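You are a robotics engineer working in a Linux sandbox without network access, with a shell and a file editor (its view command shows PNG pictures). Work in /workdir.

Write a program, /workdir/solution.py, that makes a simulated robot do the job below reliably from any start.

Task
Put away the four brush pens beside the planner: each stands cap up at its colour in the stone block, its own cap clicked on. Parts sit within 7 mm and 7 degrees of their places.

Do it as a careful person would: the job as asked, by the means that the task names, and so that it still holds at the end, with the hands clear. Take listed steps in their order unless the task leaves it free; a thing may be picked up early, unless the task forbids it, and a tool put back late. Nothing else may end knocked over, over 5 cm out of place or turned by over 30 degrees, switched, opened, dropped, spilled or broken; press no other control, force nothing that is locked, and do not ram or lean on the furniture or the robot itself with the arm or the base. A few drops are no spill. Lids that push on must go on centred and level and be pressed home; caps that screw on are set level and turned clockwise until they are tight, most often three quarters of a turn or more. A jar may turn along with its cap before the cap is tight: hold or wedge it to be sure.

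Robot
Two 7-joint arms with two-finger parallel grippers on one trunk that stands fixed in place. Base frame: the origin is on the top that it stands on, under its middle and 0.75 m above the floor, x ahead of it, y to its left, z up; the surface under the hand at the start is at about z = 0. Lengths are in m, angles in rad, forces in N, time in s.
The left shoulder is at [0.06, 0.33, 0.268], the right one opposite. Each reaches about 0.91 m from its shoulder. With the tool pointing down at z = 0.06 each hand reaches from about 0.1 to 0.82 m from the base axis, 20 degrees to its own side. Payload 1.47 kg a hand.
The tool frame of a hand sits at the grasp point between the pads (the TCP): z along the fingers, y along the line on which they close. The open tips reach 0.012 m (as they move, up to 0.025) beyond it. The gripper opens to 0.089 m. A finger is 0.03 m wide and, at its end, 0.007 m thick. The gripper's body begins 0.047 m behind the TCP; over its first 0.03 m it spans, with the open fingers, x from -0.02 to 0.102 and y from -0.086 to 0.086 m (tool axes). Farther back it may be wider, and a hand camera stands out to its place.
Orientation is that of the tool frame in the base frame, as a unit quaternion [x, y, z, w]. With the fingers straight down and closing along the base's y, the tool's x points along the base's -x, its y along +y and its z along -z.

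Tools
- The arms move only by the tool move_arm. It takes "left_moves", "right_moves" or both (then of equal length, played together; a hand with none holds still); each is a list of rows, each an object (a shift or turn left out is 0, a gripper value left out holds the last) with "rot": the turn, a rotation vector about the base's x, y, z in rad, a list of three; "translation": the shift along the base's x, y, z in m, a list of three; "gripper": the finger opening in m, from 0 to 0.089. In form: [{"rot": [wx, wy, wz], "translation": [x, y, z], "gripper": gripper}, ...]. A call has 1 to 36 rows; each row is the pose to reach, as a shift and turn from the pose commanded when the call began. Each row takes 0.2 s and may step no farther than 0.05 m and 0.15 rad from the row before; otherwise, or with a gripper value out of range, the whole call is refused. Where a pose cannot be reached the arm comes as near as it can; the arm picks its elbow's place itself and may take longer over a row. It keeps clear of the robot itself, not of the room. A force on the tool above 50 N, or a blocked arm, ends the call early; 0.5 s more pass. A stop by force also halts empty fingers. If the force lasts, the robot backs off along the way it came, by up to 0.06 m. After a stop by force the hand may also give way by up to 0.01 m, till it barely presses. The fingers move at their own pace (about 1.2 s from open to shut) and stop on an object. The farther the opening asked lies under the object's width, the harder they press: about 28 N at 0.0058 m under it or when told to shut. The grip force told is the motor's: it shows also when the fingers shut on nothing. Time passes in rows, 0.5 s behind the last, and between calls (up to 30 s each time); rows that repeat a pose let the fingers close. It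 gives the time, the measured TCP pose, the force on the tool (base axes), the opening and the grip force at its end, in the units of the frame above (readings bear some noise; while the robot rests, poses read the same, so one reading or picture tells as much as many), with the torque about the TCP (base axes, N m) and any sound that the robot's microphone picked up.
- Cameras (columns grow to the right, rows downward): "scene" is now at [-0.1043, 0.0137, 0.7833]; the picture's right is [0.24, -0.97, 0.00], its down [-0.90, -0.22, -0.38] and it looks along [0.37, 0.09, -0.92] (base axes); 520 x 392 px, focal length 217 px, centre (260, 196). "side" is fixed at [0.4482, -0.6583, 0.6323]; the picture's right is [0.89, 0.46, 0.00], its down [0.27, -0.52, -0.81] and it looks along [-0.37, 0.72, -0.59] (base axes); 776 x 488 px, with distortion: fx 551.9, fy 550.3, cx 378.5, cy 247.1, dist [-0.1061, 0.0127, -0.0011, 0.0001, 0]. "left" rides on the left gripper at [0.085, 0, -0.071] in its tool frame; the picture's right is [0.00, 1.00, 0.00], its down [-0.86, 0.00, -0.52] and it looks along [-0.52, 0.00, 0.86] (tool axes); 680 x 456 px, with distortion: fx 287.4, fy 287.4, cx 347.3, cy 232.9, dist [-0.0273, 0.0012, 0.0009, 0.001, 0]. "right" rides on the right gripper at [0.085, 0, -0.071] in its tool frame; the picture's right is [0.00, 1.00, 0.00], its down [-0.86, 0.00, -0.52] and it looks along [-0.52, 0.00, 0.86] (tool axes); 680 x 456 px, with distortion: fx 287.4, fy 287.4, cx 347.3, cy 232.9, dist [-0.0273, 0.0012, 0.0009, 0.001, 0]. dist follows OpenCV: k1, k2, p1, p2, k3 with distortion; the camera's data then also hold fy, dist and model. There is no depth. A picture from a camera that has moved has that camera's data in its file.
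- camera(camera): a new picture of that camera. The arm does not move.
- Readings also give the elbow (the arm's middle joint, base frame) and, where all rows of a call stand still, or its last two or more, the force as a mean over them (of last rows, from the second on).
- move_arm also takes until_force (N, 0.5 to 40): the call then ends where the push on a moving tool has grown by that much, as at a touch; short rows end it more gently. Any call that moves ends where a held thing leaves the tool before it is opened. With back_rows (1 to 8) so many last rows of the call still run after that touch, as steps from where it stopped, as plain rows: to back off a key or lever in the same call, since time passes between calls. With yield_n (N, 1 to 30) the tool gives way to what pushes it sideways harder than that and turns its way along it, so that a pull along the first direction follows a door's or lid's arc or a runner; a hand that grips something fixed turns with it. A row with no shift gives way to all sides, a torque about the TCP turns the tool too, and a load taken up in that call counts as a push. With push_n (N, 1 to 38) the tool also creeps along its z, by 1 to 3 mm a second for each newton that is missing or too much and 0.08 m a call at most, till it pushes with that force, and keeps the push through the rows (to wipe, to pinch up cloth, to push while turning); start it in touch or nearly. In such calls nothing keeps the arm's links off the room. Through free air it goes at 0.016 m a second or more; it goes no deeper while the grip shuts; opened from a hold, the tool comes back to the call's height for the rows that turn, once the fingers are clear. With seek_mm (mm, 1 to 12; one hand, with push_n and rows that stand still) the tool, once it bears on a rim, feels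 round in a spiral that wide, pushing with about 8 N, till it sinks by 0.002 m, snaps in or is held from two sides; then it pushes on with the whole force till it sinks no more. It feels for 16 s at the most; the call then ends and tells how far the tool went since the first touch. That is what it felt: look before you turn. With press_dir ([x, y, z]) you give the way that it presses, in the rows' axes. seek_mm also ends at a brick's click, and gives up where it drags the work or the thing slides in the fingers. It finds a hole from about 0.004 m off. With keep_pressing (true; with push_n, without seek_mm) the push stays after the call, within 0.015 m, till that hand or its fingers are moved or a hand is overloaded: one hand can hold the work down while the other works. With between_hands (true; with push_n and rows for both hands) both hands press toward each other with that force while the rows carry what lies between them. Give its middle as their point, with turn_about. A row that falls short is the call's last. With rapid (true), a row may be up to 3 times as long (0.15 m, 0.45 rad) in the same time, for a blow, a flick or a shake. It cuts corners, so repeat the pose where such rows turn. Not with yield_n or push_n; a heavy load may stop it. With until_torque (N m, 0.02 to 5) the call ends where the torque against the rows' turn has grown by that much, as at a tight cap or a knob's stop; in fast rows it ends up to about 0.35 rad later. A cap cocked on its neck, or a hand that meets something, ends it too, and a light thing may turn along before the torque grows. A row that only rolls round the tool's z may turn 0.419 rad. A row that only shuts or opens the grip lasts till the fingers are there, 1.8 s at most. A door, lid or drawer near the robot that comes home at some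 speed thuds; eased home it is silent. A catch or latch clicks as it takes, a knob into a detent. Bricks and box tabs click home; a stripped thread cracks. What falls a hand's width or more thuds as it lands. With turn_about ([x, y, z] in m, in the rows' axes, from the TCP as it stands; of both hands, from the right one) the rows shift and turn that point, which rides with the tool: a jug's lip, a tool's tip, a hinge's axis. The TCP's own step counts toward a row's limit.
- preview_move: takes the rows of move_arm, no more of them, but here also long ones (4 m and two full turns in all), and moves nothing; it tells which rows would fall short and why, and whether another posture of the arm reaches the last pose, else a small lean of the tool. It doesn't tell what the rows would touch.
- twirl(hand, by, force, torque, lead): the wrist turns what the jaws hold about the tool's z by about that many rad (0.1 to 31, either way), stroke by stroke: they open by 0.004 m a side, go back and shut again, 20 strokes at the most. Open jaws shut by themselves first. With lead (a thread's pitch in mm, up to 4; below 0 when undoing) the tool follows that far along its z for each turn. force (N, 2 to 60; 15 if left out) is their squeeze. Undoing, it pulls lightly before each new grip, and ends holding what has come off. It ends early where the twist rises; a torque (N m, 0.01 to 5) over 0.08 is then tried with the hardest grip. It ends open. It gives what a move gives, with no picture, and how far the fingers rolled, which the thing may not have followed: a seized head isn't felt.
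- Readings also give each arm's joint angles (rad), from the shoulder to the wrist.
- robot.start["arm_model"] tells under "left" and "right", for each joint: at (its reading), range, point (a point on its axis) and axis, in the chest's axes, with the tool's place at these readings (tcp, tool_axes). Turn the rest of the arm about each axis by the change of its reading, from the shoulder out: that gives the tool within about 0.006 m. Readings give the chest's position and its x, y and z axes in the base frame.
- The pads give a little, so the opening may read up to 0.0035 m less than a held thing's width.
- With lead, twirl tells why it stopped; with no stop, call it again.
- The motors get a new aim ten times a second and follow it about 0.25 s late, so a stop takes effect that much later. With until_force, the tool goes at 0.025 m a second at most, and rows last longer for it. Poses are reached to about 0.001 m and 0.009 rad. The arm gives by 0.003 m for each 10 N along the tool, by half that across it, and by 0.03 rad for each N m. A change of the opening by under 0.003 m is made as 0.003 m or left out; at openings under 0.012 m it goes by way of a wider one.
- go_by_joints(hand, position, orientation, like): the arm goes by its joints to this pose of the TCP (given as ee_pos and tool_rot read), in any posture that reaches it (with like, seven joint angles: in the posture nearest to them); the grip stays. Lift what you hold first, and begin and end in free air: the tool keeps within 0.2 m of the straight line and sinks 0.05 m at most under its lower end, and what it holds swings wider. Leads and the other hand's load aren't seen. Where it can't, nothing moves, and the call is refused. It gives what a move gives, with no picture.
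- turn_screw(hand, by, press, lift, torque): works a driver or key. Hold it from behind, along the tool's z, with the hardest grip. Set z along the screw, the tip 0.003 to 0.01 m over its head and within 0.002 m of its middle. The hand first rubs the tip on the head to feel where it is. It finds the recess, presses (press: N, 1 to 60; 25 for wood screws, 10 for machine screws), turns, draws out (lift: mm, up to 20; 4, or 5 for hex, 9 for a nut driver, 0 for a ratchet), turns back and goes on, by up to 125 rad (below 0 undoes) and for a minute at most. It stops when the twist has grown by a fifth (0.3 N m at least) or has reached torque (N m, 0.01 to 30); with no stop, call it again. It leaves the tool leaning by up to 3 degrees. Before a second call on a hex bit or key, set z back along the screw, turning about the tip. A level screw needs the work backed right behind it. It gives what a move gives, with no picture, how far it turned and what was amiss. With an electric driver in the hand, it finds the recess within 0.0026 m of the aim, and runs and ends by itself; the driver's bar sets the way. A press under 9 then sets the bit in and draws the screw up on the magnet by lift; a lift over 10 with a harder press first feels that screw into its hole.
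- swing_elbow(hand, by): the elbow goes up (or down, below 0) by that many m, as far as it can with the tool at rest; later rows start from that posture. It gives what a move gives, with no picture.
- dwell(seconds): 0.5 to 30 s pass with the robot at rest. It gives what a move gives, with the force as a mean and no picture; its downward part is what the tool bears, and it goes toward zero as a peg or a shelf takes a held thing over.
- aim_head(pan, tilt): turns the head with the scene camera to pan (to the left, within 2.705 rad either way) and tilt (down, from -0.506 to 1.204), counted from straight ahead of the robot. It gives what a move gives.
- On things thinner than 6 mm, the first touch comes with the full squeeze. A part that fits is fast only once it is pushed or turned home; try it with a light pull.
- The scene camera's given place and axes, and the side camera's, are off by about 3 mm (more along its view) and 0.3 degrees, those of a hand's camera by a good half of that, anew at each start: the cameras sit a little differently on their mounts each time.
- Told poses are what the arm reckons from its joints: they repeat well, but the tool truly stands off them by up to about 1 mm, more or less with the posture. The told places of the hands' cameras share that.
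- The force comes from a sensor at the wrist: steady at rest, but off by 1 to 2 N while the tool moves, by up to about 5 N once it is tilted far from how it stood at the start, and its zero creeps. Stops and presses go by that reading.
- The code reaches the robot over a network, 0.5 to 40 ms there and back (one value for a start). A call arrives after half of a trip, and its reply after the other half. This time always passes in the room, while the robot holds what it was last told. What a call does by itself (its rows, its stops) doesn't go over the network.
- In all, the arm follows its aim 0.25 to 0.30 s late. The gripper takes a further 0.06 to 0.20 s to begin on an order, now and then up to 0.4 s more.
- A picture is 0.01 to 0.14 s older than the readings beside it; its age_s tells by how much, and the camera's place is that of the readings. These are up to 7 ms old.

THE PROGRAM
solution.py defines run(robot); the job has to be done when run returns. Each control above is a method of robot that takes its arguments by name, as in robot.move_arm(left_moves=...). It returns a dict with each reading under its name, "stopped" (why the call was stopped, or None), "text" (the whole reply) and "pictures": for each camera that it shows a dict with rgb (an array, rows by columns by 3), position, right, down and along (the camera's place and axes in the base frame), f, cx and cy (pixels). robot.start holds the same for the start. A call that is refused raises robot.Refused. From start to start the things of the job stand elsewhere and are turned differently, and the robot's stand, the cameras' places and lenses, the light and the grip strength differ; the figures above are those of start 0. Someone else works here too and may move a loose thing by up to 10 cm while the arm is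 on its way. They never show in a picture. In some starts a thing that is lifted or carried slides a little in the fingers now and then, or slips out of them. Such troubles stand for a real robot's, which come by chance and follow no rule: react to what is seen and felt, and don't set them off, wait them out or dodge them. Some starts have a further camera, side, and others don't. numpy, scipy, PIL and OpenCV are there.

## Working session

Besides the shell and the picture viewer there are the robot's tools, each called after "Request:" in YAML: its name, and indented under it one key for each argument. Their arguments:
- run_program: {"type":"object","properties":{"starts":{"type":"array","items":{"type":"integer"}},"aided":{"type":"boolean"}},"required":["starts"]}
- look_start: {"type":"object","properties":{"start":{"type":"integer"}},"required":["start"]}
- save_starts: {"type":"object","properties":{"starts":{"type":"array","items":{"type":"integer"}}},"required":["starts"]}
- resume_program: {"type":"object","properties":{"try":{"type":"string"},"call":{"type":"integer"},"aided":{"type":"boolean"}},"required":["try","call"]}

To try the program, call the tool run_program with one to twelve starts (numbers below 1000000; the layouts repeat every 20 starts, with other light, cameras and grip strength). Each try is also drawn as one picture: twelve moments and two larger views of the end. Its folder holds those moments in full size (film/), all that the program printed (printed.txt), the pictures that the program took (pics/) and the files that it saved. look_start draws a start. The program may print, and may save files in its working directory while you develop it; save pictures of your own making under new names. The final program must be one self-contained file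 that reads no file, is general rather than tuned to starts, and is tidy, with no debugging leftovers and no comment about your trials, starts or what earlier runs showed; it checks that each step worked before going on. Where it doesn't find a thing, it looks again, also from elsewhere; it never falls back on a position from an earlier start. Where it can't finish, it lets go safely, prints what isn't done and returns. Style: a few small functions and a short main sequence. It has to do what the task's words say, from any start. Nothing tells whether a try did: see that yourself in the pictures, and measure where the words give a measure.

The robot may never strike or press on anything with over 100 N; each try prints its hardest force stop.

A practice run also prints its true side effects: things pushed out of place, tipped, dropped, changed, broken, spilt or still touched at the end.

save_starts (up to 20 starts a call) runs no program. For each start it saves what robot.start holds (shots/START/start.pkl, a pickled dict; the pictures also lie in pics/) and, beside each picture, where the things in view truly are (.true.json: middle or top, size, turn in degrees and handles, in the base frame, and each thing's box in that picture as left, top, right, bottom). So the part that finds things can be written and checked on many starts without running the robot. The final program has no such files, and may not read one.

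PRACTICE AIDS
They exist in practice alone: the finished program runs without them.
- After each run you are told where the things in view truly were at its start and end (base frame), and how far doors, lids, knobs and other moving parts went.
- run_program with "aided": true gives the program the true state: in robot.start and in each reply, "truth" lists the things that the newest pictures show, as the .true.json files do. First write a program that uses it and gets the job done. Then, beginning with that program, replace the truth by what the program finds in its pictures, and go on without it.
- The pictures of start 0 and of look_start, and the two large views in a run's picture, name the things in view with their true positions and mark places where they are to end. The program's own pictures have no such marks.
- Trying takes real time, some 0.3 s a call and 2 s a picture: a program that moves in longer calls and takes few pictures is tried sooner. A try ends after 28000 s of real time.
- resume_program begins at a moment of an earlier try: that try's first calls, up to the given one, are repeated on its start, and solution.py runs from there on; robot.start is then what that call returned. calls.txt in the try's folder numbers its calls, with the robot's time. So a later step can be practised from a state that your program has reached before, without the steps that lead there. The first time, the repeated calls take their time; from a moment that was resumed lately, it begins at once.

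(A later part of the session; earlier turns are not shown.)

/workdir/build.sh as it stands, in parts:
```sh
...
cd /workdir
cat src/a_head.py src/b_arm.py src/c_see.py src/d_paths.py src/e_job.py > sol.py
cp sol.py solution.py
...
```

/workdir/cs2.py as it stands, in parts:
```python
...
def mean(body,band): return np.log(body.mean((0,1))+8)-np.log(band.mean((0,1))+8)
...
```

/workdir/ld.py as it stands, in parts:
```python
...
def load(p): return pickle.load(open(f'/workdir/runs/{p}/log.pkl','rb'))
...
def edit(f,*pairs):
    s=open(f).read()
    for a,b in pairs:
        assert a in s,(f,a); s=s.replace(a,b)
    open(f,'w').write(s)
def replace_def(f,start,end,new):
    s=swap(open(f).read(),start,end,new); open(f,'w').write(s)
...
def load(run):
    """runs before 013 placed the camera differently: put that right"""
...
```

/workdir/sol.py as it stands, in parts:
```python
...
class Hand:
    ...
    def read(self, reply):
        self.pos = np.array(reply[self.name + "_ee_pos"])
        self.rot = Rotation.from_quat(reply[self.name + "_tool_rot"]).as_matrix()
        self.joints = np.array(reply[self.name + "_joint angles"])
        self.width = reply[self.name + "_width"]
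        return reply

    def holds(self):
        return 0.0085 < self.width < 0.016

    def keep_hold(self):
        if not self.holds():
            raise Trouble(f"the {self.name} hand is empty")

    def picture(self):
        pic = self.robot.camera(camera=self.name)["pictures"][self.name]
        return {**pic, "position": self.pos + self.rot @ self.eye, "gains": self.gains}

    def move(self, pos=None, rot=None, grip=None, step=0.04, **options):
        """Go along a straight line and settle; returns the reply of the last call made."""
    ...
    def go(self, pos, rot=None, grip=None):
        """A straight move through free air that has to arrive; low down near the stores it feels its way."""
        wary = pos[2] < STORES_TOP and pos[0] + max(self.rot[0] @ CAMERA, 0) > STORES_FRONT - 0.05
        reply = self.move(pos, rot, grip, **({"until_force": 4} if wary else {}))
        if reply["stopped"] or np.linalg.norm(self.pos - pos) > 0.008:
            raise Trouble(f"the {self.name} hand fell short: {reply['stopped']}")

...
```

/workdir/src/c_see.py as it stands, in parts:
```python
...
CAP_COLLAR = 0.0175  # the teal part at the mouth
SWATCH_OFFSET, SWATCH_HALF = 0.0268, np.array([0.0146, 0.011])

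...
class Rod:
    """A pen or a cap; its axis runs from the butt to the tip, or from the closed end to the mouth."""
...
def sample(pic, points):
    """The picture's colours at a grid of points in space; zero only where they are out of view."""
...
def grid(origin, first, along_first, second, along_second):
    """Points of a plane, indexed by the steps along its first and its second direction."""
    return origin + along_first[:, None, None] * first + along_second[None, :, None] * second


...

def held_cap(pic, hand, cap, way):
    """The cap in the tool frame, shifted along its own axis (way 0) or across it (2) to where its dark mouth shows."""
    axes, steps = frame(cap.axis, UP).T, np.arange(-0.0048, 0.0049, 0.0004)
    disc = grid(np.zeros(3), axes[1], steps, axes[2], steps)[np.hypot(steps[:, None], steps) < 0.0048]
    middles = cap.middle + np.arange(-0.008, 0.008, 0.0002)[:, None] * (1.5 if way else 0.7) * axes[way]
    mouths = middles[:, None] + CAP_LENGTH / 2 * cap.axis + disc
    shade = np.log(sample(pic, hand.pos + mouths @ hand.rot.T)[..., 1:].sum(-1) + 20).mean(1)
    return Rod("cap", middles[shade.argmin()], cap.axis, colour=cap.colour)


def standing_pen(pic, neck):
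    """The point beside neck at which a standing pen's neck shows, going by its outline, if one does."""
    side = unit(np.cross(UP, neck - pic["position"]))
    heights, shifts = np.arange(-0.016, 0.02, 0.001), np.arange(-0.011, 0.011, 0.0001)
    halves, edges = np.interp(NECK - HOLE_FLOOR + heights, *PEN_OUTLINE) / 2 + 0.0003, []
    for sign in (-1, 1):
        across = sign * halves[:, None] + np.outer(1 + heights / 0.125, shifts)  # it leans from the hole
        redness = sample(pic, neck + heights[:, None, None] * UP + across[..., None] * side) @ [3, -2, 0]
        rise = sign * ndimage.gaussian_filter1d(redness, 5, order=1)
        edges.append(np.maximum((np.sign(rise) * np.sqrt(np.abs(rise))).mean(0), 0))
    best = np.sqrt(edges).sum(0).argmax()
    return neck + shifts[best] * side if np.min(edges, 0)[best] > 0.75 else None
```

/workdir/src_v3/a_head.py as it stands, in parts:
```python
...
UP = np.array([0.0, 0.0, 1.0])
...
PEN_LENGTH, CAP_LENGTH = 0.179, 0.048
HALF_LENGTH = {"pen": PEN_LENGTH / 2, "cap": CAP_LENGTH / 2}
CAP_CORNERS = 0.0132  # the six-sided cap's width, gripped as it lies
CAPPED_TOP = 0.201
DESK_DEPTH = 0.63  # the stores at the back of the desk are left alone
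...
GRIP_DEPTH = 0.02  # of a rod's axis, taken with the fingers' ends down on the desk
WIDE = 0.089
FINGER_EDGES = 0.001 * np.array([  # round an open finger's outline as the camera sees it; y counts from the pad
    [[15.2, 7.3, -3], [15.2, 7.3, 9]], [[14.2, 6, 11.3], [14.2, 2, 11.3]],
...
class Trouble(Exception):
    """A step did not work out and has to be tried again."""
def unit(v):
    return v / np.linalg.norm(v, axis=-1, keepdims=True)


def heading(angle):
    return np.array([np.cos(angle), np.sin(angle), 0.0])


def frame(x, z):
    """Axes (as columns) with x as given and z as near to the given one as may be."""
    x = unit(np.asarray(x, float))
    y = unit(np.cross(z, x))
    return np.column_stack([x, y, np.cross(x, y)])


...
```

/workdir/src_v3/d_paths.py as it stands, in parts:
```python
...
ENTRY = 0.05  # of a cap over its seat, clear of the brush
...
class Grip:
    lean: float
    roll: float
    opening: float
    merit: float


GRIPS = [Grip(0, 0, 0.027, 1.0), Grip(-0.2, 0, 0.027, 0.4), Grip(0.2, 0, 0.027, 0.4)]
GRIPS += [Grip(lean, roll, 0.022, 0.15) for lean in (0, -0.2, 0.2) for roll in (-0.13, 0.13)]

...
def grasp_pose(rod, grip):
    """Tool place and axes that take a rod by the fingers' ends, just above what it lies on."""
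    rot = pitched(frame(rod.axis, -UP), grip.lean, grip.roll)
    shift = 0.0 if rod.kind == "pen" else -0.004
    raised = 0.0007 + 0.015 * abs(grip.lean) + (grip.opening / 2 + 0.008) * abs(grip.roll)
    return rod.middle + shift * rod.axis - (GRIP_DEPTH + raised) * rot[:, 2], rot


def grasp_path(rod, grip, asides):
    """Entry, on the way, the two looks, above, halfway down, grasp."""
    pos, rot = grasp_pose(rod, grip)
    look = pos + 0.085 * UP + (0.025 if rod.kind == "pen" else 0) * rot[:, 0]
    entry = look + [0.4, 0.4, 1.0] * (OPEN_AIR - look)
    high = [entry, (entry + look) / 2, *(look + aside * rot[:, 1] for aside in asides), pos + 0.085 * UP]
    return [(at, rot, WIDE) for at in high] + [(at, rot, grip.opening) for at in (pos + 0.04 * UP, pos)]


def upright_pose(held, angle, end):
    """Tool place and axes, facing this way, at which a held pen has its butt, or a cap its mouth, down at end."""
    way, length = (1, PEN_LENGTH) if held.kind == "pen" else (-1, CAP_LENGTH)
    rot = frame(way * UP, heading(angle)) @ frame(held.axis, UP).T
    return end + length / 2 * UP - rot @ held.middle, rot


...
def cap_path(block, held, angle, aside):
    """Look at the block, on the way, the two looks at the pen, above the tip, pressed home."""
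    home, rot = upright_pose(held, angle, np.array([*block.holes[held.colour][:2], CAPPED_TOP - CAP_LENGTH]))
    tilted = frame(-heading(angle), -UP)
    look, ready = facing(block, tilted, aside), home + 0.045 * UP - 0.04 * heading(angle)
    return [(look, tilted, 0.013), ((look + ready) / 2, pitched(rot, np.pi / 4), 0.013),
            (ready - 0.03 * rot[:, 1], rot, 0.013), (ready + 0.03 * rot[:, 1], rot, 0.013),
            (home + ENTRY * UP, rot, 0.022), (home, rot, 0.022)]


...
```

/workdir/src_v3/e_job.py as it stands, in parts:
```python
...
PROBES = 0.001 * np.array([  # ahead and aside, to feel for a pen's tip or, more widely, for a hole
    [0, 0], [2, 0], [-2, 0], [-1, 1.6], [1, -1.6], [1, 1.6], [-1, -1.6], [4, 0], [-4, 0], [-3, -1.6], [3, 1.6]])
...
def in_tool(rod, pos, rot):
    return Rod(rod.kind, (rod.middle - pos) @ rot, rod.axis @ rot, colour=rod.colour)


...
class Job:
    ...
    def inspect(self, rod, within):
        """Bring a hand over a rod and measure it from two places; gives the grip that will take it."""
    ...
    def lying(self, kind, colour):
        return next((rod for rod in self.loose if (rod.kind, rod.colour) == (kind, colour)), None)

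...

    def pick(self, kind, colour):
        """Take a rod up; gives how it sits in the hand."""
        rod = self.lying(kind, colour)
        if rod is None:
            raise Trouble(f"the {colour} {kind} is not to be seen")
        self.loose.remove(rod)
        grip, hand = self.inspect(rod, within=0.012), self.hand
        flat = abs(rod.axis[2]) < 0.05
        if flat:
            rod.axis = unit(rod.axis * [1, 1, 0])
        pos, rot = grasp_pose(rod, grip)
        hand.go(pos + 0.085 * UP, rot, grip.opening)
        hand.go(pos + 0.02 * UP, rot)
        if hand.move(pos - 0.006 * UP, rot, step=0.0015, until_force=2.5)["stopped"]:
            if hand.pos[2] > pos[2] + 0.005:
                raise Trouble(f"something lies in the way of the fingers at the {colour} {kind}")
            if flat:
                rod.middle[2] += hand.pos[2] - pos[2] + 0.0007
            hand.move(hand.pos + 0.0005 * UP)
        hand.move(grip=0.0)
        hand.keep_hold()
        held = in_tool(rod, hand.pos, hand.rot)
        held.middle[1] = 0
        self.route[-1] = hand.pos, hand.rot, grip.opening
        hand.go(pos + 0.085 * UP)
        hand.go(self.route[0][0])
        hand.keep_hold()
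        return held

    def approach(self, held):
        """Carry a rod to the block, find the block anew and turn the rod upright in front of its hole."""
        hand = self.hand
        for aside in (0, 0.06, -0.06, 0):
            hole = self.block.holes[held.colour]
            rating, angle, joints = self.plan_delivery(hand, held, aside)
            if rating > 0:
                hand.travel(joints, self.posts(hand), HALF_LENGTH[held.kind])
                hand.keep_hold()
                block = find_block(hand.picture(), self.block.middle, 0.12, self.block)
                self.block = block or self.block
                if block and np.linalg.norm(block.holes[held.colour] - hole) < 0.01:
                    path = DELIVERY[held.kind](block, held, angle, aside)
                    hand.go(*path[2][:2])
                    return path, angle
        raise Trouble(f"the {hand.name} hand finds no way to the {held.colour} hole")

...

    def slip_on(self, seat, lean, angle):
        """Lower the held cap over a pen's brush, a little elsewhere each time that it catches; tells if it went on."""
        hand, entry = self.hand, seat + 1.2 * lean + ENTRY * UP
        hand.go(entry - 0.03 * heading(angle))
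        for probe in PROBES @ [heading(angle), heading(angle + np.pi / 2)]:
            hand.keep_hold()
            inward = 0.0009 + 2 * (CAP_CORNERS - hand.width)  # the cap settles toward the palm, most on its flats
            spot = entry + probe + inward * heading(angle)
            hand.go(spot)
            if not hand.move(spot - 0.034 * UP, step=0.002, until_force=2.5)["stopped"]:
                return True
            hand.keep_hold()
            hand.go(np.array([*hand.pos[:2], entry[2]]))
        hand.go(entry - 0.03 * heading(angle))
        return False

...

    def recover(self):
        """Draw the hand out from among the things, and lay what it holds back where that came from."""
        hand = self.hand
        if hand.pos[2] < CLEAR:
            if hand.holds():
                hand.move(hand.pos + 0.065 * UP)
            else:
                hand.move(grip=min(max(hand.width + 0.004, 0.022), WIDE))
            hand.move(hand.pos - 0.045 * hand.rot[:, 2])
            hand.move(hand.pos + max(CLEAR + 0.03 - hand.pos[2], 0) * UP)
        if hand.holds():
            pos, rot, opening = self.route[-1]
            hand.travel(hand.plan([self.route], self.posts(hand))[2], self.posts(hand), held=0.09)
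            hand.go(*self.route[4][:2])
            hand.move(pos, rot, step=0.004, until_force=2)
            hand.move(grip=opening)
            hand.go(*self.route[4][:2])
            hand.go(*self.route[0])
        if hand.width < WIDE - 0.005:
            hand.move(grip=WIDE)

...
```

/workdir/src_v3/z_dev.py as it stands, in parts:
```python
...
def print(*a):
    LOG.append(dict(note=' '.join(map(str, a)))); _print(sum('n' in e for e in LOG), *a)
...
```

```bash
cd /workdir; cat > ed.py <<'EOF'
exec(open('ld.py').read())
edit('src/a_head.py',("CAP_CORNERS = 0.0132  # the six-sided cap's width, gripped as it lies\n",""),
 ("WIDE = 0.089\n","WIDE, NARROW = 0.089, 0.022  # openings: to see past the fingers, and to pass them round a rod\n"))
replace_def('src/c_see.py','def held_cap','def standing_pen','''def held_cap(pic, hand, cap, shifts):
    """The cap in the tool frame, moved by that one of the shifts (along it, across it) at which its dark mouth shows."""
    axes, steps = frame(cap.axis, UP).T, np.arange(-0.0048, 0.0049, 0.0004)
    disc = grid(np.zeros(3), axes[1], steps, axes[2], steps)[np.hypot(steps[:, None], steps) < 0.0048]
    middles = cap.middle + shifts @ axes[::2]
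    mouths = middles[:, None] + CAP_LENGTH / 2 * cap.axis + disc
    shade = np.log(sample(pic, hand.pos + mouths @ hand.rot.T)[..., 1:].sum(-1) + 20).mean(1)
    return Rod("cap", middles[shade.argmin()], cap.axis, colour=cap.colour)


''')
edit('src/c_see.py',("SWATCH_OFFSET, SWATCH_HALF =","LENGTHWISE, DEPTHWISE = np.linspace([-0.004, 0], [0.004, 0], 41), np.linspace([0, -0.012], [0, 0.006], 91)\nSWATCH_OFFSET, SWATCH_HALF ="))
edit('src/d_paths.py',("    opening: float\n",""),
 ("GRIPS = [Grip(0, 0, 0.027, 1.0), Grip(-0.2, 0, 0.027, 0.4), Grip(0.2, 0, 0.027, 0.4)]","GRIPS = [Grip(0, 0, 1.0), Grip(-0.2, 0, 0.4), Grip(0.2, 0, 0.4)]"),
 ("Grip(lean, roll, 0.022, 0.15)","Grip(lean, roll, 0.15)"),
 ("(grip.opening / 2 + 0.008)","(NARROW / 2 + 0.008)"),
 ("[(at, rot, grip.opening) for at","[(at, rot, NARROW) for at"),
 ("[(home + ENTRY * UP, rot, 0.022)" if 0 else "(home + ENTRY * UP, rot, 0.022), (home, rot, 0.022)]","(home + ENTRY * UP, rot, NARROW), (home, rot, NARROW)]"))
replace_def('src/e_job.py','    def pick(self','    def approach(self','''    def grasp(self, pos, rot):
        """Feel down to what a rod lies on and shut the fingers, narrower and a little aside if something is in
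        their way. Tells how much higher than expected the rod lay."""
        hand = self.hand
        for opening, aside in ((NARROW, 0), (0.018, 0), (0.018, 0.002), (0.018, -0.002)):
            spot = pos + aside * rot[:, 1]
            hand.go(spot + 0.02 * UP, rot, opening)
            touched = hand.move(spot - 0.006 * UP, rot, step=0.0015, until_force=2.5)["stopped"]
            higher = hand.pos[2] - pos[2] + 0.0007 if touched else 0.0
            if higher < 0.0055:
                hand.move(hand.pos + 0.0005 * UP)
                hand.move(grip=0.0)
                if hand.holds():
                    return higher
                hand.move(grip=NARROW)
            hand.move(hand.pos + 0.02 * UP)
        raise Trouble("the fingers get no hold")

    def pick(self, kind, colour):
        """Take a rod up; gives how it sits in the hand."""
        rod = self.lying(kind, colour)
        if rod is None:
            raise Trouble(f"the {colour} {kind} is not to be seen")
        self.loose.remove(rod)
        grip, hand = self.inspect(rod, within=0.012), self.hand
        flat = abs(rod.axis[2]) < 0.05
        if flat:
            rod.axis = unit(rod.axis * [1, 1, 0])
        pos, rot = grasp_pose(rod, grip)
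        hand.go(pos + 0.085 * UP, rot, NARROW)
        rod.middle[2] += flat * self.grasp(pos, rot)
        self.route[-1] = hand.pos, hand.rot, NARROW
        held = in_tool(rod, hand.pos, hand.rot)
        held.middle[1] = 0
        if kind == "cap":
            held = held_cap(hand.picture(), hand, held, LENGTHWISE)
        hand.go(pos + 0.085 * UP)
        hand.go(self.route[0][0])
        hand.keep_hold()
        return held

''')
replace_def('src/e_job.py','    def slip_on(self','    def recover(self','''    def slip_on(self, held, tip, angle):
        """Lower the held cap over a pen's brush, a little elsewhere each time that it catches; tells if it went on.
        The cap may have slid in the fingers, so its mouth is looked at each time."""
        hand, entry = self.hand, upright_pose(held, angle, tip)[0]
        hand.go(entry - 0.03 * heading(angle))
        for probe in PROBES @ [heading(angle), heading(angle + np.pi / 2)]:
            hand.keep_hold()
            spot = upright_pose(held_cap(hand.picture(), hand, held, DEPTHWISE), angle, tip + probe)[0]
            hand.go(spot)
            if not hand.move(spot - 0.034 * UP, step=0.002, until_force=2.5)["stopped"]:
                return True
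            hand.keep_hold()
            hand.go(np.array([*hand.pos[:2], entry[2]]))
        hand.go(entry - 0.03 * heading(angle))
        return False

    def cap(self, colour):
        held = self.pick("cap", colour)
        path, angle = self.approach(held)
        hand, over = self.hand, np.array([*self.block.holes[colour][:2], CAPPED_TOP - CAP_LENGTH + ENTRY])
        for _ in range(2):
            lean = self.lean(path, colour)
            if self.slip_on(held, over + 1.2 * lean + 0.0005 * heading(angle), angle):
                break
        else:
            raise Trouble("the cap does not go onto its pen")
        beyond = np.array([*(hand.pos - 0.6 * lean)[:2], path[-1][0][2] - 0.012])
        if not any("snap" in hand.move(beyond, step=0.002, until_force=force)["text"] for force in (10, 16, 24)):
            raise Trouble("the cap does not click")
        hand.move(grip=NARROW)
        self.to_do["cap"].discard(colour)
        hand.go(hand.pos - 0.04 * heading(angle))
        hand.go(*path[0][:2])

''')
edit('src/e_job.py',("hand.width + 0.004, 0.022), WIDE","hand.width + 0.004, NARROW), WIDE"),
 ("pos, rot, opening = self.route[-1]","pos, rot, _ = self.route[-1]"),("            hand.move(grip=opening)\n            hand.go(*self.route[4]","            hand.move(grip=NARROW)\n            hand.go(*self.route[4]"))
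EOF
python3 ed.py; grep -n "opening\|0\.022" src/[de]_*.py; python3 - <<'EOF'
import pickle,numpy as np
R=pickle.load(open('/workdir/hc2.pkl','rb')); A=np.array([r[2:] for r in R])
print('true z at block - assumed',np.percentile(A[:,3],[5,25,50,75,95]).round(2),'later change',np.percentile(A[:,2],[5,25,50,75,95]).round(2))
EOF
./build.sh dev; head -30 feas2.py
```

```text
src/e_job.py:165:        for opening, aside in ((NARROW, 0), (0.018, 0), (0.018, 0.002), (0.018, -0.002)):
src/e_job.py:167:            hand.go(spot + 0.02 * UP, rot, opening)
true z at block - assumed [-4.1  -0.9  -0.51 -0.09  0.63] later change [-1.23 -0.45 -0.05  0.35  0.86]
1117 solution.py
exec(open('ld.py').read())
from multiprocessing import Pool
def one(n):
    global CHANCE; CHANCE=np.random.default_rng(n); job=Job(FakeRobot(n%20)); job.block,job.loose=true_world(start_truth(n%20)); out=[]; t=time.process_time(); cnt=[0,0,0]
    def swing(self,goal):
        p=self.forward(np.linspace(self.joints,goal,20))[0]; d=unit(p[-1]-p[0]+1e-9)
        dev=np.linalg.norm(np.cross(p-p[0],d),axis=1).max()
        if dev>0.2 or p[:,2].min()<min(p[0,2],p[-1,2])-0.05: cnt[1]+=1; return False
        self.joints=goal.copy(); cnt[0]+=1; return True
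    Hand.swing=swing
    def follow(hand,poses):
        for pos,rot,_ in poses:
            p0,r0,_,_=hand.forward(hand.joints[None]); w=Rotation.from_matrix(rot@r0[0].T).as_rotvec()
            for s in (.33,.67,1): hand.joints=hand.inverse(p0[0]+s*(pos-p0[0]),Rotation.from_rotvec(s*w).as_matrix()@r0[0],hand.joints[None],6)[0][0]
    def travel(hand,j,held=0.0):
        cnt[2]+=1
        try: hand.travel(j,job.posts(hand),held)
        except Trouble as e: out.append(f'NOWAY {hand.name} {hand.joints.round(1)}->{j.round(1)}'); hand.joints=j
    for c in sorted(COLOURS,key=job.crowding):
        for kind in ('pen','cap'):
            rod=job.lying(kind,c); job.loose.remove(rod)
            try: hand,grip,route,j=job.choose_grasp(rod)
            except Trouble: out.append(f'{c}-{kind} NOGRASP'); job.filled.add(c); continue
            o=job.other(hand)
            if np.abs(o.joints-PARKED).max()>0.2: travel(o,PARKED)
            travel(hand,j); follow(hand,route+route[4:5]+route[:1])
            held=in_tool(rod,*grasp_pose(rod,grip))
            r,a,j=job.plan_delivery(hand,held)
            if r<0.1: out.append(f'{c[:3]}-{kind}:{hand.name[0]}{GRIPS.index(grip)} {r:.2f}@{np.degrees(a):.0f}')
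            travel(hand,j,HALF_LENGTH[kind]); path=DELIVERY[kind](job.block,held,a,0); follow(hand,path+path[2:3]+path[:1])
```

```bash
cd /workdir; (timeout 560 python3 feas2.py 2>&1 | tail -32 | cut -c1-170)
```

```text
8 swings,refused,travels [29, 4, 23]  (8s)
9 swings,refused,travels [27, 4, 22]  (8s)
10 swings,refused,travels [28, 5, 22]  (8s)
11 swings,refused,travels [30, 6, 23]  (9s)
12 swings,refused,travels [23, 3, 20]  (7s)
13 swings,refused,travels [30, 6, 22]  (8s)
14 swings,refused,travels [27, 3, 22]  (12s)
15 swings,refused,travels [26, 4, 22]  (10s)
16 swings,refused,travels [30, 5, 23]  (12s)
17 swings,refused,travels [29, 5, 23]  (10s)
18 swings,refused,travels [29, 5, 23]  (9s)
19 swings,refused,travels [30, 6, 23]  (9s)
20 swings,refused,travels [28, 5, 22]  (9s)
21 swings,refused,travels [27, 5, 22]  (6s)
22 swings,refused,travels [27, 5, 22]  (5s)
23 swings,refused,travels [27, 5, 22]  (6s)
24 swings,refused,travels [34, 8, 25]  (6s)
25 swings,refused,travels [30, 6, 23]  (9s)
26 swings,refused,travels [29, 5, 23]  (12s)
27 swings,refused,travels [29, 5, 23]  (10s)
28 swings,refused,travels [31, 6, 23]  (10s)
29 swings,refused,travels [27, 4, 22]  (9s)
30 swings,refused,travels [28, 5, 22]  (5s)
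31 swings,refused,travels [30, 6, 23]  (6s)
32 swings,refused,travels [23, 3, 20]  (5s)
33 swings,refused,travels [30, 6, 22]  (5s)
34 swings,refused,travels [27, 3, 22]  (8s)
35 swings,refused,travels [26, 4, 22]  (9s)
36 swings,refused,travels [29, 5, 23]  (13s)
37 swings,refused,travels [29, 5, 23]  (10s)
38 swings,refused,travels [29, 5, 23]  (7s)
39 swings,refused,travels [31, 6, 23]  (8s)
```

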